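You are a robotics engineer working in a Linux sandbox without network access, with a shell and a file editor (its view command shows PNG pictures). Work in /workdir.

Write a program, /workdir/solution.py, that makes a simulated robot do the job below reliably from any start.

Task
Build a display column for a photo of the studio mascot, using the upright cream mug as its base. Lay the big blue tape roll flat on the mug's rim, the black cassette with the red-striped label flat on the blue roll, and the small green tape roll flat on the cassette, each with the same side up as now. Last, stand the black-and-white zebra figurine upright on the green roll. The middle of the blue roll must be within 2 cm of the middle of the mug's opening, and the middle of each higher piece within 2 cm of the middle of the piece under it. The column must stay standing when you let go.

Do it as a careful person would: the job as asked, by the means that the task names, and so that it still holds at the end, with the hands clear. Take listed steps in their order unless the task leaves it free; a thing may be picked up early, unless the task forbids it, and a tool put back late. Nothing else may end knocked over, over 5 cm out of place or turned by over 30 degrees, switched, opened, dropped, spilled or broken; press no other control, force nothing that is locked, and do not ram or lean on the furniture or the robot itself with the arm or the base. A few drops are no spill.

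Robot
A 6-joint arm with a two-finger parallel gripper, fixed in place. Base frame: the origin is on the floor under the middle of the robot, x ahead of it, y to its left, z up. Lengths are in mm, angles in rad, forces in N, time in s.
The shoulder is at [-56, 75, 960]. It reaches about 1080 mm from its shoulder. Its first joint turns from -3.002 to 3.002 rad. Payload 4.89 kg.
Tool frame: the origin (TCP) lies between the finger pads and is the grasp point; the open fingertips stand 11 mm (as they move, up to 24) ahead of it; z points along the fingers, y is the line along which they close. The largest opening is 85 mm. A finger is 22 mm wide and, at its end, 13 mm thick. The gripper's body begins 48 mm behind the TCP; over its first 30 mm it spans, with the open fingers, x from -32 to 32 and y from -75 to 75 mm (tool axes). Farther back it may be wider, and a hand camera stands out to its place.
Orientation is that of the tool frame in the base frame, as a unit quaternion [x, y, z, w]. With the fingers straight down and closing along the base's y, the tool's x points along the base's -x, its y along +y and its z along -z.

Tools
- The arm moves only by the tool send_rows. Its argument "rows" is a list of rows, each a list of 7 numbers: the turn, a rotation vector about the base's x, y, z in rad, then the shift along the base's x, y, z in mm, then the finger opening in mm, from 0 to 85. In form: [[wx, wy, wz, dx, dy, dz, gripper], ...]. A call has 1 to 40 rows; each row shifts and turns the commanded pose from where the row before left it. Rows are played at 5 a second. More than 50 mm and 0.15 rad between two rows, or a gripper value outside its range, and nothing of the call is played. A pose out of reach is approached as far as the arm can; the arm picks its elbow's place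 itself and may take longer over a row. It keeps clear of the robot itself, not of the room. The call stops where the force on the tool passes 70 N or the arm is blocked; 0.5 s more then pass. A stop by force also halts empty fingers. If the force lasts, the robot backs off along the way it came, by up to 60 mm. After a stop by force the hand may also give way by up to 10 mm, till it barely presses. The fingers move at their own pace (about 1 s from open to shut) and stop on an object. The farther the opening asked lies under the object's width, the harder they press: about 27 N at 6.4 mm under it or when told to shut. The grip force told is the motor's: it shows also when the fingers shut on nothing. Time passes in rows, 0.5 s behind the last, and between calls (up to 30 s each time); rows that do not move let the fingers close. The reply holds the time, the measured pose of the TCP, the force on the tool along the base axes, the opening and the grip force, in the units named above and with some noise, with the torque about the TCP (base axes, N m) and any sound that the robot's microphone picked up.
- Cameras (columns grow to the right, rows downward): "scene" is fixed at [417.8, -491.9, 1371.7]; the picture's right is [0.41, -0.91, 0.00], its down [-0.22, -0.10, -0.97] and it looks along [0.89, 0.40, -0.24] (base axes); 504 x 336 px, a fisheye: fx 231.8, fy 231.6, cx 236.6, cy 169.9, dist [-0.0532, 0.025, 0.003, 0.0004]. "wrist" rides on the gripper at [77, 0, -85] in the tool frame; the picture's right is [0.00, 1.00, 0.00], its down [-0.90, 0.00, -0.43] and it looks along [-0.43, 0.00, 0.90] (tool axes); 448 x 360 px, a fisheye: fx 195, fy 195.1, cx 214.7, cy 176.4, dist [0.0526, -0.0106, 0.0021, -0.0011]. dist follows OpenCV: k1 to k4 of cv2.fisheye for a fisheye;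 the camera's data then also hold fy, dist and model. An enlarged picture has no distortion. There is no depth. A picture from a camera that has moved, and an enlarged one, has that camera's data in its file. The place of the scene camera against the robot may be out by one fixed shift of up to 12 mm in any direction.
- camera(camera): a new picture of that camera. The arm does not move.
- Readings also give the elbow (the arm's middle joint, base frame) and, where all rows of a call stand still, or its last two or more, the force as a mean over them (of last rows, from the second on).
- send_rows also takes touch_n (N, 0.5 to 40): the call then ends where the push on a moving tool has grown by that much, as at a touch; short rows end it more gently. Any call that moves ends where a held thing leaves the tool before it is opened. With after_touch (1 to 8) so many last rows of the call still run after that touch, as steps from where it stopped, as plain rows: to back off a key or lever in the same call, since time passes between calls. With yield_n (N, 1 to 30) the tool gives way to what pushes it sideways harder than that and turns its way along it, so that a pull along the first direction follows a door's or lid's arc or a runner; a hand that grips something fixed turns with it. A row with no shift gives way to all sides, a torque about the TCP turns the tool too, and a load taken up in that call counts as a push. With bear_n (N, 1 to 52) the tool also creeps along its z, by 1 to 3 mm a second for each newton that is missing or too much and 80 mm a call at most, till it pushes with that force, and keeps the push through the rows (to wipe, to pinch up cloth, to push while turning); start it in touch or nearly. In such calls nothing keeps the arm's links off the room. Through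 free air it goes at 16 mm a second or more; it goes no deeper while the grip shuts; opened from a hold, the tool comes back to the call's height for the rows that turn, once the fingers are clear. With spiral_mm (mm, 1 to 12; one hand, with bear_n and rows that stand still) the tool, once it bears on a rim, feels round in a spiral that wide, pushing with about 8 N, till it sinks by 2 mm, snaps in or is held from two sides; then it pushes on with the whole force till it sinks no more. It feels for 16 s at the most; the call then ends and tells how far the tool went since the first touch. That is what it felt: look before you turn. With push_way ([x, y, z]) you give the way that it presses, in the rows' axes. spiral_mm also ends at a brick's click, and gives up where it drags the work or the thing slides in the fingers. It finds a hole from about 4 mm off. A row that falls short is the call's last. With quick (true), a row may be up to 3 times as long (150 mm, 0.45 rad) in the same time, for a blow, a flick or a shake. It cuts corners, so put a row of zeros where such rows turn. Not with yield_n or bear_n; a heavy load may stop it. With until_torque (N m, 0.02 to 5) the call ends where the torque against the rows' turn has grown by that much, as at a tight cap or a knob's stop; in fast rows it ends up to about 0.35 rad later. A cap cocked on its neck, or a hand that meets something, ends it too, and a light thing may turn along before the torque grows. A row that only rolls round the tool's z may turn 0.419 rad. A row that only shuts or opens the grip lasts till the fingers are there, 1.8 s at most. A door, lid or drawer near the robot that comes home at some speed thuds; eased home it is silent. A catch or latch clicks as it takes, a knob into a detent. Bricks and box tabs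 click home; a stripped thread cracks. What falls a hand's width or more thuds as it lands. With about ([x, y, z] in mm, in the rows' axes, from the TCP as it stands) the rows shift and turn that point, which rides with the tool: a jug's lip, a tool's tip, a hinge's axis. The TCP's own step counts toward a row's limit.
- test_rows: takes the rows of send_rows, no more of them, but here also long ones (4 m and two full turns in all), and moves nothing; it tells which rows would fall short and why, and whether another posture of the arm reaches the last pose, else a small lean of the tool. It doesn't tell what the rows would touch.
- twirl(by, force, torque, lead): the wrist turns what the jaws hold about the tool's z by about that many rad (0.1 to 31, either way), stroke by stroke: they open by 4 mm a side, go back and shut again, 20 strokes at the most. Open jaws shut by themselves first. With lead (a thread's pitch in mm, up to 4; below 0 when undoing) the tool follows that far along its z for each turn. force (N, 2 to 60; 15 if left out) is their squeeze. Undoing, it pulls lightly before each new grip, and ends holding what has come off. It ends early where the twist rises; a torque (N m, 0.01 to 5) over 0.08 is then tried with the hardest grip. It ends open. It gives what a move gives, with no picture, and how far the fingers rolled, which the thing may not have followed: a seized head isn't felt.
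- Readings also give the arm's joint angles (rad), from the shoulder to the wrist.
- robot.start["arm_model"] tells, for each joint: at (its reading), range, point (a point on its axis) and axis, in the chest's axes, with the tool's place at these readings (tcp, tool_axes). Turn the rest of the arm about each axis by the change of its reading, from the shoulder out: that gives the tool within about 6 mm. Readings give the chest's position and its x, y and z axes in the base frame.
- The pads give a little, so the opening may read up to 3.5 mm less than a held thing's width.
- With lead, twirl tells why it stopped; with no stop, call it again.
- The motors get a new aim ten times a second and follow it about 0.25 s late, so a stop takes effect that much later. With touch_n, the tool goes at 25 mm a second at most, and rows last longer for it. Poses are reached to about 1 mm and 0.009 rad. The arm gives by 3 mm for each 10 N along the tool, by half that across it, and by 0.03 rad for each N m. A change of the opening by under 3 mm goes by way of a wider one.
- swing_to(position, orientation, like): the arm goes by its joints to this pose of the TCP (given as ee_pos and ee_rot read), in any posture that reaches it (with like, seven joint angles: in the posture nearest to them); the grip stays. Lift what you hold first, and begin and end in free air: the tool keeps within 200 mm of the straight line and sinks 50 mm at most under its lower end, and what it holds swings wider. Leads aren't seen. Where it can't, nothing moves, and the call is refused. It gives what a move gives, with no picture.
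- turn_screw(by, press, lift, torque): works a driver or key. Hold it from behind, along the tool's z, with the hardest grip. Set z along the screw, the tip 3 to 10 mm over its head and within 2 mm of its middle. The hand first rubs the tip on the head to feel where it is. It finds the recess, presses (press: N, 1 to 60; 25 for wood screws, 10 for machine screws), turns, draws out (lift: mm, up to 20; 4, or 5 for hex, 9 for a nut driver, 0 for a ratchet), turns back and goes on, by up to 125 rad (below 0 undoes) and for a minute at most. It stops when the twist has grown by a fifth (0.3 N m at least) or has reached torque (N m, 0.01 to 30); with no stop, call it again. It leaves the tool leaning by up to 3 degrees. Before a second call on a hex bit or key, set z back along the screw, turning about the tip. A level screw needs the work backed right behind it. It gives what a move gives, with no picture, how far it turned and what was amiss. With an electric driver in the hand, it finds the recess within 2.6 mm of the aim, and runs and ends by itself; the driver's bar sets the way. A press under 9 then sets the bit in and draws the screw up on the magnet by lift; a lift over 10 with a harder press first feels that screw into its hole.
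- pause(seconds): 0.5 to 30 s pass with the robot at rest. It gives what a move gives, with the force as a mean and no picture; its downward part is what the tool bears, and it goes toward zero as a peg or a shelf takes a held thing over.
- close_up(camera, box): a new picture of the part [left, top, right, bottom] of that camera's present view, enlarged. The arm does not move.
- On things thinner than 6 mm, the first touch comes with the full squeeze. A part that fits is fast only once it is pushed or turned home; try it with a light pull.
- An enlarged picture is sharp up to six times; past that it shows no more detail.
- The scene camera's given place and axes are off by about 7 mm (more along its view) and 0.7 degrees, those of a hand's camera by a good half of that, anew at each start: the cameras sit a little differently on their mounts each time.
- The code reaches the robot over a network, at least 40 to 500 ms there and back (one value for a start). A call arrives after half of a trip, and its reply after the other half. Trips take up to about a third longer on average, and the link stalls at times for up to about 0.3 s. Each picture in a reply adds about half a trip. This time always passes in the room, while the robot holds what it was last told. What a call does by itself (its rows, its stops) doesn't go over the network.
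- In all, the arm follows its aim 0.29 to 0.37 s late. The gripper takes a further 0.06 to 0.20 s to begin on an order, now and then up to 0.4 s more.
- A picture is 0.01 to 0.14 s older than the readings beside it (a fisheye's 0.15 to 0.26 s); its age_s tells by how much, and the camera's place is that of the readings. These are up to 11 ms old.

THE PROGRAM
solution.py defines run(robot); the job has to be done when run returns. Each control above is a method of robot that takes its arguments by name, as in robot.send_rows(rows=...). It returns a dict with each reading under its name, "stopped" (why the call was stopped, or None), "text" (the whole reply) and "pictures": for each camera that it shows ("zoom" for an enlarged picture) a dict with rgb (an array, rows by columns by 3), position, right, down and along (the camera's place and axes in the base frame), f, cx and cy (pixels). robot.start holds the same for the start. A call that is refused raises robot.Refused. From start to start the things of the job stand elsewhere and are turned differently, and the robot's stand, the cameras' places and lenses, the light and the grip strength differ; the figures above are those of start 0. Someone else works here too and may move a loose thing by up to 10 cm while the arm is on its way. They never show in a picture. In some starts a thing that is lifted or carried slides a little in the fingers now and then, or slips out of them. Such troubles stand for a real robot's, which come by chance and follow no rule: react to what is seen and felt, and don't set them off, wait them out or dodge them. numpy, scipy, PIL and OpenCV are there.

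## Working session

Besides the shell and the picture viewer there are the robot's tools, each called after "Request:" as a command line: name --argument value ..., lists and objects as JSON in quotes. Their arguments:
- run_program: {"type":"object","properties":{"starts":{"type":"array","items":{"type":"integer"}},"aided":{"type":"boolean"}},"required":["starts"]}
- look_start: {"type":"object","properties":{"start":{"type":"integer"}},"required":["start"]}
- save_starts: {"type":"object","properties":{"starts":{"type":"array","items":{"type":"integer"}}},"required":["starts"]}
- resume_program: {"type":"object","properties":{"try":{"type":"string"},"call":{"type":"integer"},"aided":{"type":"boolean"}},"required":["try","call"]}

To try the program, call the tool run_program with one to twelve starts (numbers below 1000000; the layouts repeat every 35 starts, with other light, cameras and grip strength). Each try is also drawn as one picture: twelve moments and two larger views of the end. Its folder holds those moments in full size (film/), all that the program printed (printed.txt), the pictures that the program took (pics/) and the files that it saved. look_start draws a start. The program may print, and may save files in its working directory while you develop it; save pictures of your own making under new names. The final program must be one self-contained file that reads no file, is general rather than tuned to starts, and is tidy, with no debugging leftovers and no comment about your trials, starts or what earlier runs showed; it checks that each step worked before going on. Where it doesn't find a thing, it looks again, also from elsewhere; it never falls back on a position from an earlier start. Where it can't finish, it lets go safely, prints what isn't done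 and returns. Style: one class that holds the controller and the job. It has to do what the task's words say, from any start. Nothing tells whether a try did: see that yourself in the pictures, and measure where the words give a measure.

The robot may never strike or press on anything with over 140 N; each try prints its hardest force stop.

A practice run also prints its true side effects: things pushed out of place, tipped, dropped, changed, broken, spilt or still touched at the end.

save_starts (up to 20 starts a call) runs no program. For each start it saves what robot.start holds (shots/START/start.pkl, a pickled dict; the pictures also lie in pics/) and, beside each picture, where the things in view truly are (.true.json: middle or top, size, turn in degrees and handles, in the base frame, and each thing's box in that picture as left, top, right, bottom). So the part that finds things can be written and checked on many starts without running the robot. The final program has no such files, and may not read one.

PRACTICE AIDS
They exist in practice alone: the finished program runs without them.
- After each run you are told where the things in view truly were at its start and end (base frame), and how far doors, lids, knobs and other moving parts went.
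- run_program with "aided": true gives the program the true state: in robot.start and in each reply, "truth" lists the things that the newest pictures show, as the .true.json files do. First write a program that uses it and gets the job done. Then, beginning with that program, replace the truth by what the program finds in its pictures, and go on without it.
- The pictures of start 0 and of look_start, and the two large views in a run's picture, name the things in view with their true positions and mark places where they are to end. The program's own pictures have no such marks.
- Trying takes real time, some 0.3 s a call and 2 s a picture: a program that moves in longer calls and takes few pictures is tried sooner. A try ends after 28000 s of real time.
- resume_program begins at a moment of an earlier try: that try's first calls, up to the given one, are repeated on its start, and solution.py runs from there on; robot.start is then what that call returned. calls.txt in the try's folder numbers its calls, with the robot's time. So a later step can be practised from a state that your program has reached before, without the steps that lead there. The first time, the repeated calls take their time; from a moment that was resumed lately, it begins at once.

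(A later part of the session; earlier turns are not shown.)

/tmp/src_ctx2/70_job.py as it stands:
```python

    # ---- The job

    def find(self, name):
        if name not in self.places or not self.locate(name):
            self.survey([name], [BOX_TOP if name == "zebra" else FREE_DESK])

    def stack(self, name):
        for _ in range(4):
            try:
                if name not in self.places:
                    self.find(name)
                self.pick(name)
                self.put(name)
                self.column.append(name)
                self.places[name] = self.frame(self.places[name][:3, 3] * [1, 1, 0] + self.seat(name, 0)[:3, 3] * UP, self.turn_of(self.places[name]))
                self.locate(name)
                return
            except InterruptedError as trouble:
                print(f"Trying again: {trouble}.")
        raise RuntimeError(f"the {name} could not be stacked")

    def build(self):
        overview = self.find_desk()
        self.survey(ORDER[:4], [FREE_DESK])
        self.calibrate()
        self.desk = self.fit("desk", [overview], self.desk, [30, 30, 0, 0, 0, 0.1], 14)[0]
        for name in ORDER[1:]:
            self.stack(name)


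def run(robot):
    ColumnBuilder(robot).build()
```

```bash
cd /workdir && sed -n 1,560p solution.py
```

```text
"""Builds the mascot column: blue roll, cassette, green roll and zebra, stacked on the mug.

The hand camera finds the desk and the things on it. Every move is checked beforehand against a box
model of the furniture, every piece is measured again in the fingers, set down by touch and looked at.
Lengths are in mm and angles in rad. Poses are 4 x 4 matrices in the base frame.
"""
import functools
import itertools

import cv2
import numpy as np
from scipy.ndimage import gaussian_filter1d, median_filter
from scipy.optimize import least_squares
from scipy.sparse.csgraph import dijkstra
from scipy.spatial.transform import Rotation

UP = np.array([0.0, 0.0, 1.0])
DESK_TOP = 800.0
TOLERANCE = {"blue roll": 6, "cassette": 6, "green roll": 6, "zebra": 8.5}  # how far off its seat it may be left
HOVER = {"blue roll": 14, "cassette": 14, "green roll": 14, "zebra": 28}  # how far over its seat it is measured again
NO_WAY = "no free way"

# The furniture in the desk's own frame (origin under its front left corner, x to the back, y to the left):
# middle x, y, length, width, turn in degrees, foot, top.
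FURNITURE = {
    "wall": (825, -1250, 50, 3800, 0, 0, 2500),
    "desk": (350, -800, 700, 1600, 0, 770, 800),
    "piano": (110, -930, 280, 1210, 0, 660, 745),
    "shelf": (480, -725, 380, 1450, 0, 953, 972),
    "left post": (482, -9, 375, 18, 0, 800, 953),
    "middle post": (520, -500, 300, 30, 0, 800, 953),
    "rack": (585, -262, 170, 485, 0, 800, 930),
    "preamps": (502, -1205, 335, 450, 0, 800, 953),
    "recorder": (238, -67, 104, 100, -78, 800, 896),
    "interface": (281, -538, 164, 170, -91, 800, 860),
    "controller": (300, -805, 220, 340, 0, 800, 905),
    "keyboard": (130, -839, 115, 422, 0, 800, 817),
    "trackball": (162, -1135, 245, 100, 0, 800, 858),
    "synth": (215, -1428, 190, 445, 0, 800, 885),
    "synth keys": (62, -1428, 115, 445, 0, 800, 850),
    "left block": (442, -131, 397, 260, -62, 972, 1064),
    "left speaker": (487, -130, 330, 246, -68, 1064, 1304),
    "left top speaker": (453, -121, 382, 220, -64, 1304, 1519),
    "right block": (507, -1336, 397, 260, 62, 972, 1064),
    "right speaker": (540, -1410, 330, 246, 58, 1064, 1304),
    "right top speaker": (505, -1400, 390, 230, 60, 1304, 1519),
    "screen": (472, -748, 55, 652, 0, 1025, 1470),
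    "shelf clutter": (470, -730, 280, 470, 0, 972, 1005),
    "direct box": (327, -1040, 124, 76, -95, 972, 1013),
    "side table": (-675, -1950, 1350, 600, 0, 720, 750),
    "lamp shade": (240, 490, 150, 280, 0, 1170, 1360),
    "lamp pole": (260, 583, 40, 40, 0, 0, 1300),
}

# The robot's mast and the room in which its head turns, as prisms in the base frame: middle, half sizes, corner radius.
MAST = [((-97, -168, 1100), (0, 0, 400), 33.0), ((-97, -168, 1525), (0, 0, 53), 96.0)]

# The things as prisms in their own frames (origin in the middle of the foot): middle, half sizes, corner radius.
SOLIDS = {
    "mug": [((0, 0, 47.5), (0, 0, 47.5), 39.0), ((0, 0, 52), (0, 0, 36), 77.0)],
    "blue roll": [((0, 0, 12.5), (0, 0, 12.5), 56.0)],
    "cassette": [((0, 0, 4.5), (50, 32, 4.5), 0.0)],
    "green roll": [((0, 0, 9.5), (0, 0, 9.5), 31.0)],
    "zebra": [((0, 0, 22), (2, 0, 22), 23.0), ((12, 0, 65), (24, 2, 22), 12.0)],
}
HEIGHT = {"mug": 95, "blue roll": 25, "cassette": 9, "green roll": 19, "zebra": 87}
ORDER = list(HEIGHT)
ROLLS = ("blue roll", "green roll")
TURN_STEP = {"cassette": 0.13, "zebra": 0.17}  # for the search of things that are not round

# A fit is believed if more than this share of the marks in view, and more than this number, lie on their edges.
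GOOD_FIT = {"mug": (0.55, 19), "blue roll": (0.55, 20), "cassette": (0.67, 38), "green roll": (0.55, 15),
            "zebra": (0.65, 35)}

# A piece turned over in its place, about its x axis and about its y axis.
UPTURNED = {name: np.array([[[side, 0, 0, 0], [0, -side, 0, 0], [0, 0, -1, height], [0, 0, 0, 1]] for side in (1, -1)])
            for name, height in HEIGHT.items()}

# The zebra stands on the origin and faces along x. Its neck's sections (z, middle x, radius), its head's
# (x, middle z, radius), and their stripes: the width, then points as degrees round and mm along.
NECK = [(0, 0.5, 23.2), (13.6, 0.8, 21.9), (27.3, -1.4, 17.9), (41, -3, 15.1), (52.7, -3.9, 12.4), (62.4, -3.9, 7.8)]
HEAD = [(2, 56, 13.2), (9.7, 54.6, 14.9), (17.5, 52.8, 14.6), (25.4, 48.3, 12.2), (33.2, 42.6, 9.6)]
ZEBRA_BALLS = np.array([(x, 0, z, r) for z, x, r in NECK] + [(x, 0, z, r) for x, z, r in HEAD] + [(38, 0, 40, 12)])
NECK_STRIPES = [
    (3.4, [(0, 19.5), (15, 21), (27, 26.3), (33, 32.2), (38, 39)]),
    (2.2, [(0, 9.2), (20, 10.7), (38, 16.6), (52, 24.4), (60, 34), (65, 47)]),
    (2.9, [(25, 2.8), (50, 9.7), (70, 17.5), (84, 28.3), (96, 42), (104, 55.5)]),
    (2.4, [(56, 2.8), (80, 13.1), (101, 25.3), (118, 37), (133, 49.7), (150, 54.6)]),
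    (3.2, [(80, 2.8), (100, 11.7), (120, 21), (142, 29.7), (162, 34.6)]),
    (2.4, [(100, 2.4), (120, 9.7), (140, 16.1), (165, 21)]),
    (3.2, [(130, 2.8), (145, 6.3), (160, 8.7), (180, 9.2)]),
]
HEAD_STRIPES = [
    (2.2, [(0, 8.8), (60, 8.8), (95, 7.8), (130, 7.8)]),
    (2.2, [(0, 15.3), (160, 15.3)]),
    (2.0, [(0, 22), (70, 22.1), (140, 23.4), (180, 24.9)]),
    (1.8, [(0, 26.8), (70, 27.8), (120, 31.2)]),
]

# In the desk's frame: the lamp's bulb, where things may lie and where they may be put (x range, y range, height).
LAMP = (235, 425, 1244)
FREE_DESK = ((10, 480), (-640, -10), DESK_TOP)
BOX_TOP = ((280, 376), (-1110, -970), 1013)
SHELF_TOP = ((300, 480), (-1220, -930), 972)
DESK_FRONT = ((14, 230), (-600, -64), DESK_TOP)
BOX_MIDDLE = ((279, 335), (-1065, -1010), 1013)

# Weights on the logs of red, green and blue. Each gives about 1 across an edge out of such a colour.
BRIGHT = np.array([0.4, 0.4, 0.4])
BLUE = np.array([-0.6, 0.0, 0.6])
GREEN = np.array([-0.8, 1.6, -0.8])
RED = np.array([1.4, -1.4, 0.0])
PALE = np.array([-2.0, 0.0, 2.0])

# How far a fit may move a pose: shifts and turns along its own axes, or along the tool's for a held piece.
ON_TABLE = np.array([15, 15, 0, 0, 0, 0.2])
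LOOSE = np.array([6, 6, 6, 0.1, 0.1, 0.1])
IN_HAND = np.array([3, 1.5, 3, 0.03, 0.1, 0.03])
SMALL_SLIDE, LARGE_SLIDE = (4, 0.5, 4, 0.02, 0.1, 0.02), (11, 1.5, 11, 0.14, 0.35, 0.14)
MOUNT_SPREAD = np.array([3, 3, 4, 0.006, 0.006, 0.006])

# The arm: upper arm, forearm, the wrist's offset beside the arm's plane, wrist link, wrist to TCP.
UPPER_ARM, FOREARM, WRIST_SIDE, WRIST_LINK, HAND_LENGTH = 425.0, 392.0, 134.0, 100.0, 242.1
REACH = 1118  # from the shoulder to the farthest thing that the fingertips can still grip


class ColumnBuilder:
    """Controller and job. An InterruptedError is a trouble that is worth another try; a RuntimeError is not."""

    def __init__(self, robot):
        self.robot = robot
        self.reading = robot.start
        model = robot.start["arm_model"]
        self.base = np.add(model["point"][0], robot.start["chest position"])
        self.limits = np.delete(model["range"], 2, axis=0)
        self.mount = np.linalg.inv(self.tool()) @ self.camera_pose(robot.start["pictures"]["wrist"])
        self.mount_error = np.zeros(6)  # how the hand camera's true seat differs from the given one
        self.grip = 85.0  # the opening that is asked of the fingers
        self.desk = None  # the desk's pose, once it is found
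        self.places = {}  # where each thing was last seen
        self.column = ["mug"]  # what has been seen to stand in the column
        self.held = None  # the name of the piece in the fingers, and its pose in the tool's frame
        self.width = 0.0  # the opening at which it was gripped
        self.fallen = set()  # the pieces that may have landed upside down
        self.marks = self.make_marks()
        self.random = np.random.default_rng(0)

    # ---- Geometry

    @staticmethod
    def frame(position, turn=0.0):
        """Level poses, turned about the vertical."""
        pose = np.tile(np.eye(4), np.broadcast_shapes(np.shape(position)[:-1], np.shape(turn)) + (1, 1))
        pose[..., 0, 0] = pose[..., 1, 1] = np.cos(turn)
        pose[..., 1, 0], pose[..., 0, 1], pose[..., :3, 3] = np.sin(turn), -np.sin(turn), position
        return pose

    @staticmethod
    def grid(*axes):
        """Every combination of the values, a row each."""
        return np.stack(np.meshgrid(*axes, indexing="ij"), -1).reshape(-1, len(axes)).astype(float)

    @staticmethod
    def turn_of(pose):
        return np.arctan2(pose[1, 0], pose[0, 0])

    @staticmethod
    def apply(pose, points):
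        """Points given in the frame of a pose, or of each of many poses, as seen from outside."""
        shift = pose[:3, 3] if pose.ndim == 2 else pose[..., None, :3, 3]
        return np.asarray(points) @ np.swapaxes(pose[..., :3, :3], -1, -2) + shift

    @staticmethod
    def nudge(six):
        """The pose for a shift and a rotation vector."""
        pose = np.tile(np.eye(4), six.shape[:-1] + (1, 1))
        pose[..., :3, :3], pose[..., :3, 3] = Rotation.from_rotvec(six[..., 3:]).as_matrix(), six[..., :3]
        return pose

    @staticmethod
    def shifted(pose, by):
        pose = pose.copy()
        pose[..., :3, 3] += by
        return pose

    @staticmethod
    def hand_pose(position, heading, tilt):
        """Fingers down, leaning by tilt towards heading; they close along a level line across that heading."""
        heading, tilt = np.broadcast_arrays(heading, tilt)
        pose = np.zeros(heading.shape + (4, 4))
        pose[..., :3, 1] = np.stack([-np.sin(heading), np.cos(heading), 0 * tilt], -1)
        pose[..., :3, 2] = np.stack([np.sin(tilt) * np.cos(heading), np.sin(tilt) * np.sin(heading), -np.cos(tilt)], -1)
        pose[..., :3, 0] = np.cross(pose[..., :3, 1], pose[..., :3, 2])
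        pose[..., :3, 3], pose[..., 3, 3] = position, 1
        return pose

    def tool(self):
        pose = np.eye(4)
        pose[:3, :3], pose[:3, 3] = Rotation.from_quat(self.reading["ee_rot"]).as_matrix(), self.reading["ee_pos"]
        return pose

    def joints(self):
        return np.delete(self.reading["joint angles"], 2)

    # ---- The arm's shape and its clearance

    def forward(self, joints):
        """Tool poses and the centres of balls that cover the arm, for an array of joint angles."""
        swing, lift, bend, pitch, side, roll = np.moveaxis(joints, -1, 0)[..., None]
        ahead = np.concatenate([np.cos(swing), np.sin(swing), 0 * swing], -1)
        beside = np.cross(UP, ahead)
        elbow = self.base + UPPER_ARM * (np.sin(lift) * ahead + np.cos(lift) * UP)
        wrist = elbow + FOREARM * (np.sin(lift + bend) * ahead + np.cos(lift + bend) * UP)
        lean = lift + bend - pitch
        link = np.cos(lean) * ahead - np.sin(lean) * UP
        z = np.sin(side) * np.cross(link, -beside) + np.cos(side) * beside
        x = -np.cos(roll) * link - np.sin(roll) * np.cross(z, link)
        knuckle = wrist + WRIST_SIDE * beside
        root = knuckle + WRIST_LINK * link
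        pose = np.zeros(joints.shape[:-1] + (4, 4))
        pose[..., :3, :] = np.stack([x, np.cross(z, x), z, root + HAND_LENGTH * z], -1)
        pose[..., 3, 3] = 1
        balls = [(self.base + 138 * beside + k * (elbow - self.base), 68) for k in np.linspace(0, 1, 7)]
        balls += [(elbow + k * beside, 68) for k in (0, 70, 165)]
        balls += [(elbow + 7 * beside + k * (wrist - elbow), 62) for k in np.linspace(0.15, 1.01, 10)]
        balls += [(wrist + k * beside - 15 * link, 58) for k in (70, 100, 130)]
        balls += [(knuckle + k * link, 45) for k in (33, 66)]
        balls += [(root + k * z, 43) for k in (-36, -10, 15, 40, 65, 90, 115)]
        return pose, np.stack([b[0] for b in balls], -2), np.array([b[1] for b in balls])

    def inverse(self, poses, posture=1):
        """Joint angles for an array of tool poses, and which poses can be reached. The elbow is up.
        In posture -1 the wrist is flipped, so that it lies above a leaning hand."""
        x, z = poses[..., :3, 0], poses[..., :3, 2]
        root = poses[..., :3, 3] - HAND_LENGTH * z - self.base
        radius = np.maximum(np.hypot(root[..., 0], root[..., 1]), WRIST_SIDE)
        swing = np.arctan2(root[..., 1], root[..., 0]) - np.arcsin(WRIST_SIDE / radius)
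        ahead = np.stack([np.cos(swing), np.sin(swing), 0 * swing], -1)
        beside = np.cross(UP, ahead)
        side = posture * np.arccos(np.clip(np.sum(z * beside, -1), -0.999, 0.999))
        link = np.cross(z, beside) / np.sin(side)[..., None]
        wrist = root - WRIST_LINK * link
        out, high = np.sum(wrist * ahead, -1), wrist[..., 2]
        cosine = (out ** 2 + high ** 2 - UPPER_ARM ** 2 - FOREARM ** 2) / (2 * UPPER_ARM * FOREARM)
        bend = np.arccos(np.clip(cosine, -1, 1))
        lift = np.arctan2(out, high) - np.arctan2(FOREARM * np.sin(bend), UPPER_ARM + FOREARM * np.cos(bend))
        pitch = lift + bend - np.arctan2(-link[..., 2], np.sum(link * ahead, -1))
        roll = np.arctan2(-np.sum(x * np.cross(z, link), -1), -np.sum(x * link, -1))
        joints = np.stack([swing, lift, bend, pitch, side, roll], -1)
        within = np.all((joints > self.limits[:, 0] + 0.04) & (joints < self.limits[:, 1] - 0.04), -1)
        return joints, within & (np.abs(np.sin(side)) > 0.35) & (radius > 230)

    @staticmethod
    def tip_length(opening):
        """How far the fingertips stand ahead of the TCP."""
        return np.sqrt(57.15 ** 2 - (opening / 2 - 5.1) ** 2) - 32.6

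    def hand_parts(self, opening, spacing=10):
        """Points on the surface of each part of the hand, in the tool's frame. The first four are the fingertips."""
        def box(*spans):
            grid = self.grid(*[np.linspace(low, high, int(abs(high - low) / spacing) + 2) for low, high in spans])
            return grid[np.any(np.isclose(grid[..., None], spans), axis=(1, 2))]

        def link(section, start, end):
            return np.concatenate([section + [0, *joint] for joint in np.linspace(start, end, 5)])

        half, tip = opening / 2, self.tip_length(opening)
        ball = box((-8, 8), (-8, 8), (-8, 8))
        ball *= 8 / np.linalg.norm(ball, axis=1, keepdims=True)
        side = [box((-11, 11), (half, half + 7.5), (tip - 37, tip)),
                box((-11, 11), (half + 7.5, half + 13), (tip - 37, tip - 5)),
                box((-12, 12), (half, half + 28), (tip - 56, tip - 39)),
                link(ball, (33, -81), (half + 29, tip - 35 - opening / 8)),
                link(box((-20, 20), (-7, 7), (-7, 7)), (13, -81), (half + 5, tip - 44))]
        angles, z = self.grid(np.arange(24) * np.pi / 12, (-128, -113, -98)).T
        collar = np.stack([53 * np.cos(angles), 53 * np.sin(angles), z], -1)
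        camera = self.apply(self.mount, box((-17, 17), (-15, 15), (-30, 0)))
        return [part * [1, sign, 1] for part in side for sign in (1, -1)] + [
            box((-22, 22), (-38, 38), (-100, -46)), box((-54, 32), (-18, 18), (-123, -78)), collar,
            box((38, 75), (-8, 8), (-128, -105)), camera]

    def obstacles(self, without=()):
< truncated lines 283-285 >
...th, top - foot]) / 2, 0.0)
                 for name, (x, y, length, width, turn, foot, top) in FURNITURE.items() if name not in without]
        for name, pose in self.places.items():
            if name not in without:
                found += self.prisms(SOLIDS[name], pose)
        return found

    def prisms(self, solids, pose):
        return [(pose @ self.frame(middle), np.array(half, float), radius) for middle, half, radius in solids]

    def gap(self, points, radii, obstacles, enough):
        """For each set of balls, the smallest distance to an obstacle; no more than enough."""
        middle = (points.min(-2) + points.max(-2)) / 2
        bound = (np.linalg.norm(points - middle[:, None], axis=-1) + radii).max(-1)
        smallest = np.full(len(points), float(enough))

        def distance(at, pose, half, radius):
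            local = np.abs((at - pose[:3, 3]) @ pose[:3, :3]) - half
            flat = np.hypot(np.maximum(local[..., 0], 0), np.maximum(local[..., 1], 0)) - radius
            flat += np.minimum(np.maximum(local[..., 0], local[..., 1]), 0)
            return (np.hypot(np.maximum(flat, 0), np.maximum(local[..., 2], 0))
                    + np.minimum(np.maximum(flat, local[..., 2]), 0))

        for obstacle in obstacles:
            near = distance(middle, *obstacle) - bound < smallest
            if near.any():
                smallest[near] = np.minimum(smallest[near], (distance(points[near], *obstacle) - radii).min(-1))
        return smallest

    def landing(self, name, pose):
        """Where a thing that falls straight down from a pose comes to lie flat, with the same side up."""
        under = [other for other in self.column if ORDER.index(other) < ORDER.index(name)]
        solids = self.obstacles(ORDER)
        for other in under:
            solids += self.prisms(SOLIDS[other][:1], self.places[other])
        heights = np.arange(round(self.span(name, pose)[0]) + 8, DESK_TOP - 1, -1)
        drop = self.grid([pose[0, 3]], [pose[1, 3]], heights)
        height = drop[self.gap(drop[:, None], 0, solids, 1) < 0.5, 2].max(initial=DESK_TOP)
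        level = self.frame([*pose[:2, 3], height], self.turn_of(pose))
        return level @ UPTURNED[name][0] if self.is_upturned(name, pose) else level

    def radius(self, name):
        return np.linalg.norm(self.outline(name)[:, :2], axis=1).max()

    def span(self, name, pose):
        """The heights of a thing's lowest and highest points."""
        heights = self.apply(pose, self.outline(name))[:, 2]
        return heights.min(), heights.max()

    @staticmethod
    def is_askew(pose):
        return abs(pose[2, 2]) < 0.993

    @staticmethod
    def is_upturned(name, pose):
        return name != "zebra" and pose[2, 2] < -0.2

    def apart(self, name, first, second):
        """How far apart two poses of a thing are; a round thing's turn does not count."""
        points = self.outline(name) if name in TURN_STEP else np.zeros((1, 3))
        return np.linalg.norm(self.apply(first - second, points), axis=1).max()

    def clearance(self, joints, opening=None, touched=(), enough=40, laden=True):
        """Room around the arm, the hand and what it holds, for each row of joint angles. The fingertips and the
        held piece may meet the things named as touched, and the hand may close round the first of these.
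        Room to the mast counts threefold, since the robot keeps clear of that by itself."""
        poses, balls, radii = self.forward(joints)
        parts = self.hand_parts(self.reading["opening"] if opening is None else opening, 15)
        tips = parts[:4] + ([self.apply(self.held[1], self.outline(self.held[0]))] if self.held and laden else [])
        return np.min([3 * self.gap(balls, radii.max(), self.prisms(MAST, np.eye(4)), enough),
                       self.gap(balls, radii, self.obstacles(), enough),
                       self.gap(self.apply(poses, np.concatenate(parts[4:])), 0, self.obstacles(touched[:1]), enough),
                       self.gap(self.apply(poses, np.concatenate(tips)), 0, self.obstacles(touched), enough)], 0)

    @staticmethod
    def outline(name, margin=0, levels=(-1, 1)):
        """Points around the feet and the tops of a thing's solids, in its own frame."""
        angles = np.linspace(0, 2 * np.pi, 24, endpoint=False) + 0.1
        round_ = np.stack([np.cos(angles), np.sin(angles), 0 * angles], -1)
        square = np.clip(2 * round_, -1, 1)
        return np.concatenate([middle + (square + level * UP) * half + (radius + margin) * round_ for level in levels
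                               for middle, half, radius in SOLIDS[name][:1 if name == "mug" else 2]])

    # ---- Moving

    def send(self, poses, settle=2, **options):
        """Leads the tool from where it is through poses, a row each. Returns why it was stopped, if it was."""
        poses = [self.tool(), *poses]
        rows = [[*Rotation.from_matrix(b[:3, :3] @ a[:3, :3].T).as_rotvec().tolist(),
                 *(b - a)[:3, 3].tolist(), self.grip] for a, b in zip(poses, poses[1:])]
        rows += [[0, 0, 0, 0, 0, 0, self.grip]] * settle
        for first in range(0, len(rows), 40):
            self.reading = self.robot.send_rows(rows=rows[first:first + 40], **options)
            if self.held and (self.reading["opening"] < 0.4 * self.width or "left the tool" in self.reading["text"]):
                name = self.held[0]
                self.held, self.places[name] = None, self.landing(name, self.tool() @ self.held[1])
                self.fallen.add(name)
                raise InterruptedError(f"the {name} slipped out of the fingers")
            if self.reading["stopped"]:
                return self.reading["stopped"]
            if "out of reach" in self.reading["text"] and np.linalg.norm((poses[-1] - self.tool())[:3, 3]) > 4:
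                return NO_WAY
        return None

    @staticmethod
    def line(start, end, step):
        """Poses along the straight way from start (left out) to end."""
        turn = Rotation.from_matrix(end[:3, :3] @ start[:3, :3].T).as_rotvec()
        count = int(max(np.linalg.norm((end - start)[:3, 3]) / step, np.linalg.norm(turn) * 300 / step)) + 1
        shares = np.linspace(0, 1, count + 1)[1:]
        poses = start + shares[:, None, None] * (end - start)
        poses[:, :3, :3] = Rotation.from_rotvec(shares[:, None] * turn).as_matrix() @ start[:3, :3]
        return poses

    def slide(self, pose, step=15, exact=False, **options):
        """A straight move; if exact, what is missed is made up for."""
        stopped = self.send(self.line(self.tool(), pose, step), **options)
        for _ in range(3 if exact else 0):
            if stopped or np.linalg.norm((pose - self.tool())[:3, 3]) < 0.7:
                break
            stopped = self.send(self.line(self.tool(), pose, step), **options)
        return stopped

    def set_grip(self, opening):
        self.grip = float(opening)
        self.send([], settle=3)

    def joint_line(self, start, end, step):
        """Joint angles from start (left out) to end, about step mm apart at the tool."""
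        poses = self.forward(np.linspace(start, end, 33))[0]
        shift = np.linalg.norm(np.diff(poses[:, :3, 3], axis=0), axis=1)
        turn = Rotation.from_matrix(poses[1:, :3, :3] @ np.swapaxes(poses[:-1, :3, :3], 1, 2)).magnitude()
        count = int(32 * max(shift.max(), 270 * turn.max()) / step) + 1
        return np.linspace(start, end, count + 1)[1:]

    def route(self, start, goal, margin=28):
        """Joint-space waypoints from start to goal that keep the margin, or what the two ends allow near them."""
        nodes = np.array([start, goal])
        ends, end_room = self.forward(nodes)[0][:, :3, 3], np.maximum(self.clearance(nodes) - 2, 0)

        def roomy(joints):
            places = self.forward(joints)[0][:, :3, 3]
            needed = (end_room + 0.1 * np.linalg.norm(places[:, None] - ends, axis=-1)).min(1)
            off_base = np.linalg.norm((places - self.base)[:, :2], axis=1) > 290
            return off_base & (self.clearance(joints) >= np.minimum(margin, needed))

        @functools.cache
        def free(a, b):
            return roomy(self.joint_line(nodes[a], nodes[b], 12)).all()

        if free(0, 1):
            return [goal]
        count = 1200
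        shares = self.random.uniform(-0.5, 1.5, (count, 1)).clip(0, 1).repeat(6, 1)
        shares[::3, 0] = self.random.uniform(0, 1, count // 3)
        lengths = self.random.uniform(30, 330, (count, 1))
        up_and_out = self.random.uniform([-1, -0.6, -0.1], [0.1, 0.6, 1], (count, 3)) @ self.desk[:3, :3].T
        poses = self.shifted(self.forward(start + shares * (goal - start))[0], lengths * up_and_out)
        vias, reached = self.inverse(poses, np.sign(goal[4]))
        nodes = np.concatenate([nodes, vias[reached][roomy(vias[reached])]])
        costs = np.sum(((nodes[:, None] - nodes) * [6, 5, 3, 2, 2, 1]) ** 2, -1) + 0.1
        for _ in range(40):
            towards_goal = dijkstra(costs, indices=1, return_predecessors=True)[1]
            path = [0]
            while path[-1] != 1:
                path.append(towards_goal[path[-1]])
            blocked = [step for step in itertools.pairwise(path) if not free(*step)]
            if not blocked:
                short = [0]
                while short[-1] != 1:
                    short.append(next(node for node in reversed(path) if free(short[-1], node)))
                return list(nodes[short[1:]])
            for a, b in blocked:
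                costs[a, b] = costs[b, a] = 1e9
        return None

    def lookout(self, heading):
        """A tool pose high up, near the robot and clear of its mast, from which the camera sees along a heading."""
        bearing = np.clip(heading, -0.75, 0.6)
        return self.hand_pose(self.base + [390 * np.cos(bearing), 390 * np.sin(bearing), 340], heading, 0.3)

    def travel(self, pose, posture=1):
        """Goes through free air to a pose. Returns why it did not get there, if it did not."""
        if np.sign(self.joints()[4]) != posture:
            stopped = self.flip_wrist(posture)
            if stopped:
                return stopped
        goal, reached = self.inverse(pose, posture)
        return self.drive(goal) if reached else NO_WAY

    def lift_clear(self):
        """Lifts the hand out of a tight spot, slanting away from whatever stands close."""
        headings, slants = self.grid(np.arange(12) * np.pi / 6, (0, 0.45, 0.9, 1.2)).T
        back = -self.hand_pose(0 * UP, headings, slants)[:, None, :3, 2]
        ways = self.frame(np.cumsum([3, 4, 5, 7, 8, 9, 10, 10])[:, None] * back) @ self.tool()
        joints, reached = self.inverse(ways, np.sign(self.joints()[4]))
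        room = self.clearance(joints.reshape(-1, 6), enough=20).reshape(reached.shape)
        self.send(ways[np.argmax(np.where(reached, room, -20).mean(1) - slants)])

    def drive(self, goal):
        """Goes through free air to joint angles of the same posture. Returns why it did not, if it did not."""
        for _ in range(2):
            if self.clearance(self.joints()[None])[0] < 1:
                self.lift_clear()
        waypoints = self.route(self.joints(), goal)
        if waypoints is None:
            return NO_WAY
        way = np.concatenate([self.joint_line(a, b, 36) for a, b in itertools.pairwise([self.joints(), *waypoints])])
        return self.send(self.forward(way)[0], settle=3)

    def flip_wrist(self, posture):
        """Takes the wrist into its other posture, high above the desk. Returns why it did not, if it did not."""
        ways = []
        for heading in (0, -0.3, 0.3, -0.6):
            plain = self.inverse(self.lookout(heading))[0]
            ways.append(self.joint_line(*[np.array([*plain[:3], -0.6, -plain[4], 0]), plain][::posture], 36))
        way = max(ways, key=lambda way: self.clearance(way, enough=100).min())
        if self.clearance(way).min() < 30:
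            return NO_WAY
        before, after = way[way[:, 4] * posture < -0.3], way[way[:, 4] * posture > 0.3]
        return (self.drive(before[0]) or self.send(self.forward(before[1:])[0]) or self.swing(after[0])
                or self.send(self.forward(after[1:])[0]))

    def swing(self, joints):
        """Lets the robot go by its joints to these angles. Returns why it was stopped, if it was."""
        pose = self.forward(joints)[0]
        self.reading = self.robot.swing_to(position=pose[:3, 3].tolist(), like=np.insert(joints, 2, 0).tolist(),
                                           orientation=Rotation.from_matrix(pose[:3, :3]).as_quat().tolist())
        return self.reading["stopped"]

    def rank(self, ways, costs, opening=None, touched=(), least=4, posture=1):
        """Sorts ways (rows of tool poses) by their cost, the room along them and the arm's travel to them.
        Returns the numbers and the costs of those that can be reached with the least room.
        A held piece is taken to stay in the hand for the first two poses of a way."""
        joints, reached = self.inverse(ways, posture)
        numbers = np.flatnonzero(reached.all(1))
        room = np.full(len(ways), 35.0)
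        for k in reversed(range(ways.shape[1])):
            if len(numbers):
                here = self.clearance(joints[numbers, k], opening, touched, 35, laden=k < 2)
                room[numbers] = np.minimum(room[numbers], here)
                numbers = numbers[room[numbers] >= least]
        first = joints[numbers, 0]
        costs = (costs[numbers] + 20 / room[numbers] + 0.12 * np.linalg.norm(first - self.joints(), axis=1)
                 + 0.15 * np.maximum(np.abs(first[:, 5]) - 1.6, 0) + np.maximum(0.6 - first[:, 2], 0))
        return numbers[costs.argsort()], np.sort(costs)

    def go_to_any(self, poses, posture=1):
        """Goes to the first of the poses to which there is a way, and returns its number."""
        for number, pose in enumerate(poses[:8]):
            stopped = self.travel(pose, posture)
            if not stopped:
                return number
            if stopped != NO_WAY:
                raise InterruptedError(f"the arm was stopped on its way: {stopped}")
        return None

    # ---- Pictures

    @staticmethod
    def camera_pose(picture):
        pose = np.eye(4)
        pose[:3] = np.column_stack([picture[key] for key in ("right", "down", "along", "position")])
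        return pose

    def eye(self, picture, mount_error=None):
        """Where the hand camera truly was for a picture."""
        return self.camera_pose(picture) @ self.nudge(self.mount_error if mount_error is None else mount_error)

    @staticmethod
    def lens(picture, seen):
        """Pixels of points given in the camera's frame."""
        flat, depth = seen[..., :2], seen[..., 2:]
        if picture.get("model") == "fisheye":
            radius = np.linalg.norm(flat, axis=-1, keepdims=True) + 1e-9
            angle = np.arctan2(radius, depth)
```

```bash
cd /workdir && cat src/60_handling.py
```

```text
    # ---- Picking up and putting down

    def grasps(self, name):
        """Groups of ways to hold a piece: the width between the pads, tool poses in the piece's frame, their costs.
        The zebra is best held by a flat hand with a finger under its chin, which stops it if it slides."""
        def pinch(width, point, heading, tilt, depth):
            poses = self.hand_pose(point, heading, tilt)
            return self.shifted(poses, (depth - self.tip_length(width))[:, None] * poses[:, :3, 2])

        if name == "zebra":
            heading, tilt, depth = self.grid((0, np.pi), np.arange(0, 0.7, 0.15), [11]).T
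            yield 34, pinch(34, [0, 0, 50], heading, tilt, depth), 4.5 + tilt + heading / 3
            heading, tilt, depth = self.grid(np.radians(np.arange(-125, 126, 5)), (1.13, 1.25), (12, 9, 6, 4)).T
            neck = np.outer(1.5 + depth * np.cos(tilt) + 11 * np.sin(tilt), UP)
            under_nose = np.maximum(np.abs(heading) - 1.2, 0) * (1 + 2 * np.cos(tilt))
            yield 44, pinch(44, neck, heading, tilt, depth), np.abs(np.abs(heading) - 1.2) + under_nose + 20 / depth
            return
        all_round = np.arange(36) * np.pi / 18
        width, lowest, choices = {
            "blue roll": (19, 4, (all_round, (0, 0.12, 0.55, 0.68), [0], (-47.3, 47.3))),
            "cassette": (64, 1.8, ((0, np.pi), np.arange(-0.3, 0.91, 0.1), (-24, -12, 0, 12, 24), [0])),
            "green roll": (62, 1.8, (all_round, np.arange(0, 0.91, 0.1), [0], [0])),
        }[name]
        heading, tilt, ahead, aside = self.grid(*choices).T
        tips = np.stack([ahead + 10 * np.sin(tilt), aside, lowest + 11 * np.abs(np.sin(tilt))], -1)
        tips = self.apply(self.frame(0 * UP, heading), tips[:, None])[:, 0]
        poses = pinch(width, tips, heading, tilt, 0 * tilt)
        if self.is_upturned(name, self.places[name]):
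            yield width, UPTURNED[name][0] @ poses, np.abs(tilt - 0.7) + 2.5 * ((tilt < 0.59) | (ahead > ahead.min()))
        else:
            yield width, poses, (4 if name == "blue roll" else 1.2) * np.abs(tilt) + np.abs(ahead) / 15

    def backed(self, poses, *lengths):
        """For each tool pose, those that lie the lengths back along the fingers."""
        return poses[..., None, :, :] @ self.frame(-np.outer(lengths, UP))

    def withdrawn(self, poses, *lengths):
        """Like backed, but a flat hand draws back almost level, so that it does not lift what overhangs the fingers."""
        back = -poses[..., None, :3, 2].copy()
        back[..., 2] *= np.where(back[..., 2] < 0.55, 0.25, 1)
        return self.shifted(self.backed(poses, *np.zeros(len(lengths))), np.reshape(lengths, (-1, 1)) * back)

    def sunk(self, name, poses, height):
        """Where tool poses go as the fingers open over a surface at a height. At the zebra a flat hand sinks nearly
        to it, so that the fingers pass under the nose even if the zebra has slid in them."""
        lowest = self.apply(poses, np.concatenate(self.hand_parts(58)[:2]))[..., 2].min(-1)
        sink = (name == "zebra") * (poses[..., 2, 2] > -0.55) * (lowest - height - 3).clip(0, 15)
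        return self.shifted(poses, -sink[..., None] * UP)

    def above(self, name, poses):
        """Where a piece waits before it is lowered: higher up, and a little farther from the shelf."""
        return self.shifted(poses, self.desk[:3, :3] @ [-12, 0, HOVER[name]])

    def beneath(self, height):
        """The furniture and the things that reach no higher than a height."""
        tops = {name: box[-1] for name, box in FURNITURE.items()}
        tops.update({name: self.span(name, pose)[1] for name, pose in self.places.items()})
        return [name for name, top in tops.items() if top < height + 3]

    def plan_grasp(self, name):
        """The grasps that are open as things stand, best first: cost, grasp, width and the opening to come with."""
        place, plans = self.places[name], []
        under = [] if self.is_askew(place) else self.beneath(self.span(name, place)[0])
        for (width, grasps, costs), spare in itertools.product(self.grasps(name), (24, 12)):
            ways = np.concatenate([self.backed(place @ grasps, 65), self.withdrawn(place @ grasps, 46, 23, 0)], 1)
            ways = np.concatenate([ways, self.shifted(ways[:, ::3], 12 * UP)], 1)
            costs = costs + self.glare(place[:3, 3], (ways[:, 0] @ self.mount)[:, :3, 3]) + 30 / spare
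            opening = min(width + spare, 85)
            numbers, costs = self.rank(ways, costs, opening, (name, *under))
            plans += [(cost, grasps[number], width, opening) for number, cost in zip(numbers, costs)]
        plans.sort(key=lambda plan: plan[0])
        if plans and not self.is_upturned(name, place):
            plans = sorted(self.with_putting(name, plans[:200]), key=lambda plan: plan[0])
        return plans

    def with_putting(self, name, plans):
        """Adds to the plans' costs how tight it will be to set the piece on the column with their grasps."""
        seats = self.seat(name, np.arange(12) * np.pi / 6)
        tools = (seats @ np.array([plan[1] for plan in plans])[:, None]).reshape(-1, 4, 4)
        numbers, costs = self.rank_puts(name, tools, plans[0][2], seats[0, 2, 3])
        tightness = np.full(len(plans), 6.0)
        np.minimum.at(tightness, numbers // len(seats), costs - costs.min(initial=6))
        return [(cost + more, *rest) for (cost, *rest), more in zip(plans, tightness)]

    def clearings(self, name):
        """Shifts that take a piece along the desk to where there is room to grip it, best first."""
        rim = self.apply(self.places[name], self.outline(name, levels=(0,)))
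        middle, others = rim.mean(0), self.obstacles((name, "desk"))
        spots = self.apply(self.desk, self.grid(np.arange(70, 280, 20), np.arange(-600, -60, 20), [middle[2]]))
        paths = np.concatenate([rim + share * (spots - middle)[:, None] for share in np.linspace(0, 1, 20)], 1)
        free = self.gap(paths, 0, others, 9) > self.gap(rim[None], 0, others, 5)[0] - 1
        room = self.gap(spots[:, None] + np.outer((0, 80, 160), UP), 0, others, self.radius(name) + 60)
        costs = 0.12 * np.linalg.norm(spots - middle, axis=1) - room
        return (spots - middle)[free][costs[free].argsort()]

    def hooks(self, name):
        """Tool poses at which the shut fingertips hook into a roll or bear on the cassette's face, and their costs."""
        place, parts = self.places[name], self.hand_parts(0)
        if name == "cassette":
            spots, depth, tilts = self.grid((-32, 0, 32), (-12, 12), [4.4]), 0, np.arange(0, 61, 5)
        else:
            spots, depth, tilts = np.array([[0, 0, HEIGHT[name] / 2]]), 5, np.arange(4, 69, 4)
        spots = self.apply(place, spots) + (HEIGHT[name] / 2 / max(abs(place[2, 2]), 0.5) - depth) * UP
        heading, tilt, spin = self.grid(np.arange(24) * np.pi / 12, np.radians(tilts), np.arange(16) * np.pi / 8).T
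        hooks = self.hand_pose(0 * UP, heading, tilt) @ self.frame(0 * UP, spin)
        tips = self.apply(hooks, [[0, 0, self.tip_length(0) - 4]])[:, 0]
        tips[:, 2] = self.apply(hooks, np.concatenate(parts[:4]))[..., 2].min(1)
        hooks = self.shifted(hooks, self.random.choice(spots, len(hooks)) - tips)
        beside = self.gap(self.apply(hooks, np.concatenate(parts[4:10])[::3]), 0, self.prisms(SOLIDS[name], place), 5)
        costs = 0.5 * tilt + 0.2 * (5 - beside) + self.random.uniform(0, 0.2, len(hooks))
        return hooks[beside > -1], costs[beside > -1]

    def plan_pull(self, name):
        """Ways to draw a piece out, best first, and the wrist's posture for them."""
        hooks, costs = self.hooks(name)
        back = -hooks[:, :3, 2]
        back[back[:, 2] < 0.9] *= [1.2, 1.2, 0.15]
        entries = np.stack([self.shifted(hooks, far * back + 8 * UP) for far in (60, 30, 3)] + [hooks], 1)

        @functools.cache
        def enterable(least, posture):
            return self.rank(entries, costs, 0, (name, "desk"), least, posture)[0][:400]

        for shift, (least, posture) in itertools.product(self.clearings(name)[:32:4], ((10, 1), (4, -1), (4, 1))):
            numbers = enterable(least, posture)
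            steps = [self.shifted(hooks[numbers], step) for step in (shift / 3, shift * 2 / 3, shift, shift + 15 * UP)]
            ways = np.concatenate([entries[numbers], np.stack(steps, 1)], 1)
            best = self.rank(ways, costs[numbers], 0, (name, "desk"), least, posture)[0]
            if len(best):
                return ways[best], posture
        return entries[:0], 1

    def pull_out(self, name):
        """Draws a piece out of a place where it cannot be gripped well. Returns whether there was a way to."""
        before = self.places[name]
        ways, posture = self.plan_pull(name)
        self.set_grip(0)
        number = self.go_to_any(ways[:, 0], posture)
        if number is None:
            return False
        if not self.observe(name) or self.apart(name, before, self.places[name]) > 8:
            raise InterruptedError(f"the {name} was not where it had been seen")
        entry, *inward, hook, _, _, end, _ = self.shifted(ways[number], (self.places[name] - before)[:3, 3])
        if any(self.slide(pose, step=4, touch_n=4) for pose in inward):
            self.send([*self.line(self.tool(), inward[0], 4), *self.line(inward[0], entry, 4)])
            raise InterruptedError(f"the hand met something on its way to the {name}")
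        if name == "cassette":
            self.slide(self.shifted(hook, -4 * UP), step=0.6, touch_n=2.5)
            self.slide(self.shifted(self.tool(), (end - hook)[:3, 3]), step=4, bear_n=4, push_way=[0, 0, -1])
        else:
            self.slide(hook, step=1.5, touch_n=2.5)
            self.slide(self.shifted(self.tool(), (end - hook)[:3, 3]), step=4, touch_n=8)
        self.places[name] = self.landing(name, self.shifted(self.places[name], (self.tool() - hook)[:3, 3] * [1, 1, 0]))
        self.slide(self.shifted(self.tool(), 12 * UP), step=4, touch_n=8)
        return True

    def approach(self, name):
        """Brings the open fingers up to a piece. Returns the grasp and the width for which they stand ready."""
        for attempt in range(5):
            self.mind_mug()
            before, plans = self.places[name], self.plan_grasp(name)
            awkward = not plans or attempt == 0 and (self.is_askew(before) or name != "cassette" and plans[0][0] > 4)
            low = name != "zebra" and abs(before[2, 2]) > 0.6 and self.span(name, before)[0] < DESK_TOP + 8
            if awkward and low and self.pull_out(name):
                self.find(name)
                continue
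            number = self.go_to_any([self.backed(before @ plan[1], 65)[0] for plan in plans[:8]])
            if number is None:
                distance = np.linalg.norm(before[:3, 3] - self.base)
                if distance > REACH:
                    raise RuntimeError(f"the {name} is out of the arm's reach, {distance:.0f} mm from the shoulder")
                raise InterruptedError(f"there is no room to get at the {name}")
            _, grasp, width, opening = plans[number]
            self.set_grip(opening)
            if not self.observe(name):
                self.find(name)
            elif self.apart(name, before, self.places[name]) < 7:
                return grasp, width
        raise InterruptedError(f"the {name} could not be measured from close by")

    def pick(self, name):
        """Grips a piece and lifts it clear."""
        grasp, width = self.approach(name)
        self.mind_mug()
        before, entry = self.places[name], self.tool()
        near, ready = self.withdrawn(before @ grasp, 46, 4)
        stopped = self.slide(near, step=8) or self.slide(ready, step=4, touch_n=5)
        between = not stopped and self.observe(name) and self.apart(name, before, self.places[name]) < 7
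        if not between or not self.take(name, grasp, width):
            self.send([*self.line(self.tool(), near, 6), *self.line(near, entry, 6)])
            raise InterruptedError(f"the {name} was not between the fingers")

    def take(self, name, grasp, width):
        """Shuts the fingers on a piece that is between them and lifts it. Returns whether they have met it."""
        opening = self.grip
        self.slide(self.places[name] @ grasp, step=3, exact=True)
        self.set_grip(width + 7)
        self.set_grip(0)
        self.width = self.reading["opening"]
        if abs(self.width - width) > 7:
            self.set_grip(opening)
            return False
        self.held = name, np.linalg.inv(self.tool()) @ self.places.pop(name)
        self.lift_clear()
        self.check_hold()
        return True

    def holds_upturned(self):
        """Whether the hand has come at the held piece from its underside."""
        return self.held[0] != "zebra" and self.held[1][2, 2] > 0

    def check_hold(self):
        """Measures how the piece sits in the fingers now. Returns whether it is known."""
        name, offset = self.held
        if name == "cassette" and self.holds_upturned():
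            return True  # its plain side mirrors the desk, and shows no edges to measure
        pose = self.tool() @ offset
        picture = self.look_closely(self.apply(pose, self.outline(name, 12)))
        fit = self.fit(name, [picture], pose, IN_HAND, 3)
        for doubtful, spread in ((0.76 if name == "zebra" else 0.88, SMALL_SLIDE), (0.72, LARGE_SLIDE)):
            if fit[1] < doubtful:
                slides = self.nudge(self.random.normal(0, spread, (int(4000 * spread[0]), 6)))
                slides = slides[slides[:, :3, 3] @ self.tool()[2, :3] < 0.6 * spread[0]]
                other = self.search(name, picture, self.tool() @ slides @ offset, 2, IN_HAND, tries=6)
                if self.merit(other) > 1.17 * self.merit(fit):
                    fit = self.fit(name, [picture], other[0], IN_HAND, 3)
        pose, share, count = fit
        if share < 0.62 or count < 18:
            return False
        self.held = name, np.linalg.inv(self.tool()) @ pose
        return True

    def rank_puts(self, name, tools, width, height):
        """Ranks tool poses at which to set a piece down at a height: come from above, let go, draw back."""
        leaving = self.withdrawn(self.sunk(name, tools, height), 5, 30, 60)
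        ways = np.concatenate([self.above(name, tools)[:, None], tools[:, None], leaving], 1)
        return self.rank(ways, np.zeros(len(ways)), min(width + 14, 85), (name, *self.beneath(height)))

    def plan_put(self, seats):
        """The numbers of the seats on which the held piece can be set down, best first."""
        name, offset = self.held
        return self.rank_puts(name, seats @ np.linalg.inv(offset), self.width, self.span(name, seats[0])[0])[0]

    def carry_beside(self, seats):
        """Carries the held piece low over the desk to near the best of the seats, but well inside the desk's edges,
        so that it would not fall far if it slipped."""
        name, offset = self.held
        poses = self.above(name, seats[self.plan_put(seats)]) @ np.linalg.inv(offset)
        rise = (poses[0] - self.tool())[2, 3] if len(poses) else 0
        if rise < 30:
            return
        far, heading = self.grid(np.arange(100, 320, 20), np.arange(24) * np.pi / 12).T
        high = self.frame(far[:, None] * self.frame(0 * UP, heading)[:, :3, 0]) @ poses[0]
        ways = np.stack([self.shifted(high, -rise * UP), self.shifted(high, 12 * UP)], 1)
        x, y, _ = self.apply(np.linalg.inv(self.desk), (high @ offset)[:, :3, 3]).T
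        outside = np.max([130 - x, y + 130, FREE_DESK[1][0] + 50 - y, 0 * x], 0)
        costs = outside / 30 + far / 120 + np.linalg.norm((ways[:, 0] - self.tool())[:, :3, 3], axis=1) / 200
        self.go_to_any(ways[self.rank(ways, costs, least=20)[0], 0])

    def hover(self, seats):
        """Takes the held piece to just above the best of the seats. Returns that seat, if there is room at any."""
        seats = seats[self.plan_put(seats)]
        poses = self.above(self.held[0], seats) @ np.linalg.inv(self.held[1])
        rise = (poses[:1] - self.tool())[:, 2, 3] + 12
        raised = self.frame(np.outer(rise[rise > 30], UP)) @ self.tool()
        self.go_to_any(raised[self.rank(raised[:, None], 0 * rise, least=20)[0]])
        number = self.go_to_any(poses)
        return None if number is None else seats[number]

    def lower(self, seat, leeway):
        """Sets the held piece on a seat by touch and opens the fingers. If it does not rest there within leeway mm,
        lifts it again. Returns whether it has let go."""
        name = self.held[0]
        if not len(self.plan_put(seat[None])):
            return False
        pose = seat @ np.linalg.inv(self.held[1])
        self.slide(self.above(name, pose), step=8)
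        touched = (self.slide(self.shifted(pose, 4 * UP), step=4, exact=True, touch_n=3)
                   or self.slide(self.shifted(self.tool(), -(7.5 + leeway) * UP), step=0.6, touch_n=2.5, settle=0))
        self.check_hold()
        rest = self.tool() @ self.held[1]
        miss, lean = (rest - seat)[:3, 3], rest[:2, :3] @ seat[2, :3]
        misses = np.hypot(*miss[:2]), 0.7 * abs(miss[2]), 44 * np.hypot(*lean)
        if not touched or max(misses) > leeway:
            self.slide(self.shifted(self.tool(), HOVER[name] * UP), step=5)
            return False
        self.held, self.places[name] = None, seat
        self.set_grip(min(self.reading["opening"] + 5, 85))
        self.slide(self.sunk(name, self.tool(), self.span(name, seat)[0]), step=3)
        self.set_grip(min(self.width + 14, 85))
        return True

    def draw_back(self):
        self.send(self.line(self.tool(), self.withdrawn(self.tool(), 60)[0], 6))

    def seat(self, name, turn):
        """Where a piece belongs on the column, at a turn. Close to the shelf, the column steps away from it a little.
        The zebra's head is ahead of its foot."""
        under = ORDER[ORDER.index(name) - 1]
        top = self.places[under][:3, 3] + HEIGHT[under] * UP
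        if name in ("cassette", "green roll"):
            top -= np.clip(self.apply(np.linalg.inv(self.desk), top)[0] - 245, 0, 5) * self.desk[:3, 0]
        return self.frame(top, turn) @ self.frame([-5 * (name == "zebra"), 0, 0])

    def put(self):
        """Sets the held piece on top of the column."""
        name, turns = self.held[0], np.arange(36) * np.pi / 18
        self.carry_beside(self.seat(name, turns))
        just_measured = False
        for _ in range(4):
            seat = self.hover(self.seat(name, turns)) if self.check_hold() else None
            if seat is None:
                break
            stayed = self.column_stayed() or just_measured
            if not self.check_hold() or not len(self.plan_put(seat[None])):
                continue
            if stayed and self.lower(seat, 0.65 * TOLERANCE[name]):
                return self.draw_back()
            if not self.check_column():
                raise InterruptedError("the column has lost a piece")
            just_measured = not just_measured
        self.set_aside()
        raise InterruptedError(f"held like that, the {name} could not be set on the {self.column[-1]}")

    def free_seats(self, name, room, area=DESK_FRONT):
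        """Level poses on an area, with so much room around the piece, at up to thirty spots near the hand."""
        (front, back), ys, height = area
        radius, others = self.radius(name), self.obstacles(self.beneath(height))
        spots = self.apply(self.desk, self.grid(np.arange(front + radius, back, 20), np.arange(*ys, 20), [height]))
        spots = spots[self.gap((spots + 20 * UP)[:, None], 0, others, 200) > radius + room]
        far = np.linalg.norm(spots - self.tool()[:3, 3], axis=1) + self.random.uniform(0, 200, len(spots))
        return self.frame(spots[far.argsort()[:30], None], np.arange(12) * np.pi / 6).reshape(-1, 4, 4)

    def set_aside(self):
        """Sets the held piece on a free part of the desk, or the zebra back on its box: flat if it can,
        and else just as it hangs."""
        name = self.held[0]
        chances = [(DESK_FRONT, room, 10) for room in (55, 35, 15)] + [(BOX_MIDDLE, 5, 10)] * (name == "zebra")
        for area, room, leeway in chances + [(DESK_FRONT, 15, 45), (DESK_FRONT, 5, 45)]:
            hanging = self.tool() @ self.held[1]
            if leeway > 10:
                lie = self.shifted(hanging, -hanging[:3, 3] * [1, 1, 0] - self.span(name, hanging)[0] * UP)
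            else:
                lie = UPTURNED[name][0] if self.is_upturned(name, hanging) else np.eye(4)
            seats = self.free_seats(name, room, area) @ lie
            seat = self.hover(seats) if len(seats) else None
            if seat is not None:
                self.check_hold()
                if self.lower(seat, leeway):
                    return self.draw_back()
        raise RuntimeError(f"the {name} could not be set down on the desk")

    def turn_over(self):
        """Stands an upturned piece on its edge and takes it again from its top side. The fingers swing over it,
        but from the blue roll, whose wall they pinch, they draw back and come anew."""
        name, offset = self.held
        if name in ROLLS:
            offset = offset @ self.frame(0 * UP, np.arctan2(-offset[1, 0], offset[1, 1]))
            self.held = name, offset
        below = np.linalg.inv(offset)
        over = np.diag([1, 1, -1, 1]) @ self.shifted(below, -HEIGHT[name] * UP) @ np.diag([-1, 1, 1, 1])
        swing = np.array([below, *self.line(below, over, 110)])
        end, half = np.sign(below[0, 2]), self.outline(name)[:, 0].max()
        possible = abs(below[0, 2]) > 0.25 and (name == "blue roll" or half + end * below[0, 3] < 38)
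        for room in (60, 30, 5) if possible else ():
            seats = self.free_seats(name, room) @ self.nudge(np.array([0, 0, half, 0, end * np.pi / 2, 0]))
            seats = seats[self.plan_put(seats)] if len(seats) else seats
            ways = seats[:, None] @ swing
            ways = np.concatenate([self.above(name, ways[:, :1]), ways, self.backed(ways[:, -1], 65)], 1)
            rolling_off = np.abs(seats[:, :3, 1] @ self.desk[:3, 0]) * (name in ROLLS)
            numbers = self.rank(ways, rolling_off, min(self.width + 14, 85), (name, "desk"), 8)[0]
            number = self.go_to_any(ways[numbers, 0])
            if number is None or not self.check_hold() or not self.lower(seats[numbers[number]], 6):
                continue
            if name == "blue roll":
                self.draw_back()
                return self.pick(name)
            self.send(self.line(self.tool(), self.places[name] @ over, 12))
            if self.observe(name) and self.take(name, over, self.width):
                return None
            self.draw_back()
            raise InterruptedError(f"the {name} did not stay on its edge")
        self.set_aside()
        raise InterruptedError(f"held like that, the {name} could not be turned over")
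```

```bash
cd /workdir && cat src/70_job.py
```

```text
    # ---- The job

    def off_seat(self, name):
        """How far a piece is from where and how it belongs on the column."""
        place = self.places[name]
        return self.apart(name, place, self.seat(name, self.turn_of(place)))

    def is_on_column(self, name):
        return np.linalg.norm((self.places[name] - self.seat(name, 0))[:3, 3]) < 70

    def column_stayed(self):
        """Whether the column is seen, from where the hand is, to stand where it was last measured."""
        for name in reversed(self.column):
            before = self.places[name]
            picture = self.look_closely(self.apply(before, self.outline(name, 14)))
            place, share, count = self.fit(name, [picture], before, ON_TABLE)
            if share > 0.6 and count > 9:
                ray = (before - self.eye(picture))[:3, 3]
                return np.linalg.norm(np.cross((place - before)[:3, 3], ray)) < 5 * np.linalg.norm(ray)
        return False

    def mind_mug(self):
        """Breaks off if the bare mug is seen, from where the hand is, to stand somewhere else than before."""
        if len(self.column) == 1 and not self.is_on_column(ORDER[1]):
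            seen = self.look_about("mug")
            if seen is not None and self.apart("mug", self.places["mug"], seen) > 22:
                self.lift_clear()
                raise InterruptedError("the mug has been moved")

    def check_column(self):
        """Goes and measures the column, from its top down to the first piece that has not moved, and strikes off
        the pieces that are out of place. Returns whether all that was stacked is still there."""
        stacked = self.column[1:]
        for name in reversed(stacked):
            before = self.places[name]
            if not self.locate(name):
                del self.places[name]
                self.fallen.add(name)
            elif self.apart(name, before, self.places[name]) < 3:
                break
            elif name == stacked[0]:
                self.places["mug"] = self.shifted(self.places["mug"], (self.places[name] - before)[:3, 3] * [1, 1, 0])
        self.column[1:] = itertools.takewhile(lambda name: name in self.places and self.off_seat(name) < 14, stacked)
        if len(self.column) == 1:
            self.find("mug")
        return self.column[1:] == stacked

    def take_stock(self):
        """Measures the piece that is due, which may have fallen anywhere, and the column unless that lies on it."""
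        if not self.held and self.column != ORDER:
            name = ORDER[len(self.column)]
            self.find(name)
            if self.is_on_column(name):
                return
        self.check_column()

    def stack(self, name):
        """Gets the next piece onto the column, from wherever it is."""
        if self.held and self.held[0] != name:
            self.set_aside()
        if not self.held:
            self.find(name)
            if self.off_seat(name) > TOLERANCE[name]:
                self.pick(name)
        if self.held:
            if self.holds_upturned():
                self.turn_over()
            self.put()
            self.find(name)
        if self.off_seat(name) > TOLERANCE[name]:
            raise InterruptedError(f"the {name} is {self.off_seat(name):.0f} mm off its seat")
        self.column.append(name)
        self.fallen.discard(name)

    def build(self):
        """Finds the desk, the things on it and the camera's seat, then builds the column."""
        overview = self.find_desk()
        self.find_things()
        self.calibrate()
        self.desk = self.fit("desk", [overview], self.desk, [30, 30, 0, 0, 0, 0.1], 14)[0]
        self.stack_all()

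    def stack_all(self):
        """Stacks piece after piece. After any trouble it looks at the column and goes on from what it sees."""
        for _ in range(14):
            try:
                self.take_stock()
                for name in ORDER[len(self.column):]:
                    self.stack(name)
                if self.check_column():
                    return
            except InterruptedError as trouble:
                print(f"Trying again: {trouble}.")
        raise RuntimeError("too many things went wrong")

    def let_go(self):
        """Puts down what the hand may still hold."""
        if self.held:
            self.set_aside()

    def stand_clear(self):
        """Draws the empty hand back from the desk."""
        if self.desk is not None and not self.held:
            heading = self.turn_of(self.desk)
            self.go_to_any([self.lookout(heading + aside) for aside in (0, 0.4, -0.4)])

    def work(self):
        """Does as much of the job as it can, gets the hand clear and says what is not done."""
        for step in (self.build, self.let_go, self.stand_clear):
            try:
                step()
            except Exception as trouble:
                print(f"Stopped: {trouble}.")
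        if self.held:
            print(f"The {self.held[0]} is still in the fingers, since there is no safe place for it.")
        missing = ORDER[len(self.column):]
        print(f"Not done: {', '.join(missing)} not on the column." if missing else "The column stands.")


def run(robot):
    ColumnBuilder(robot).work()
```

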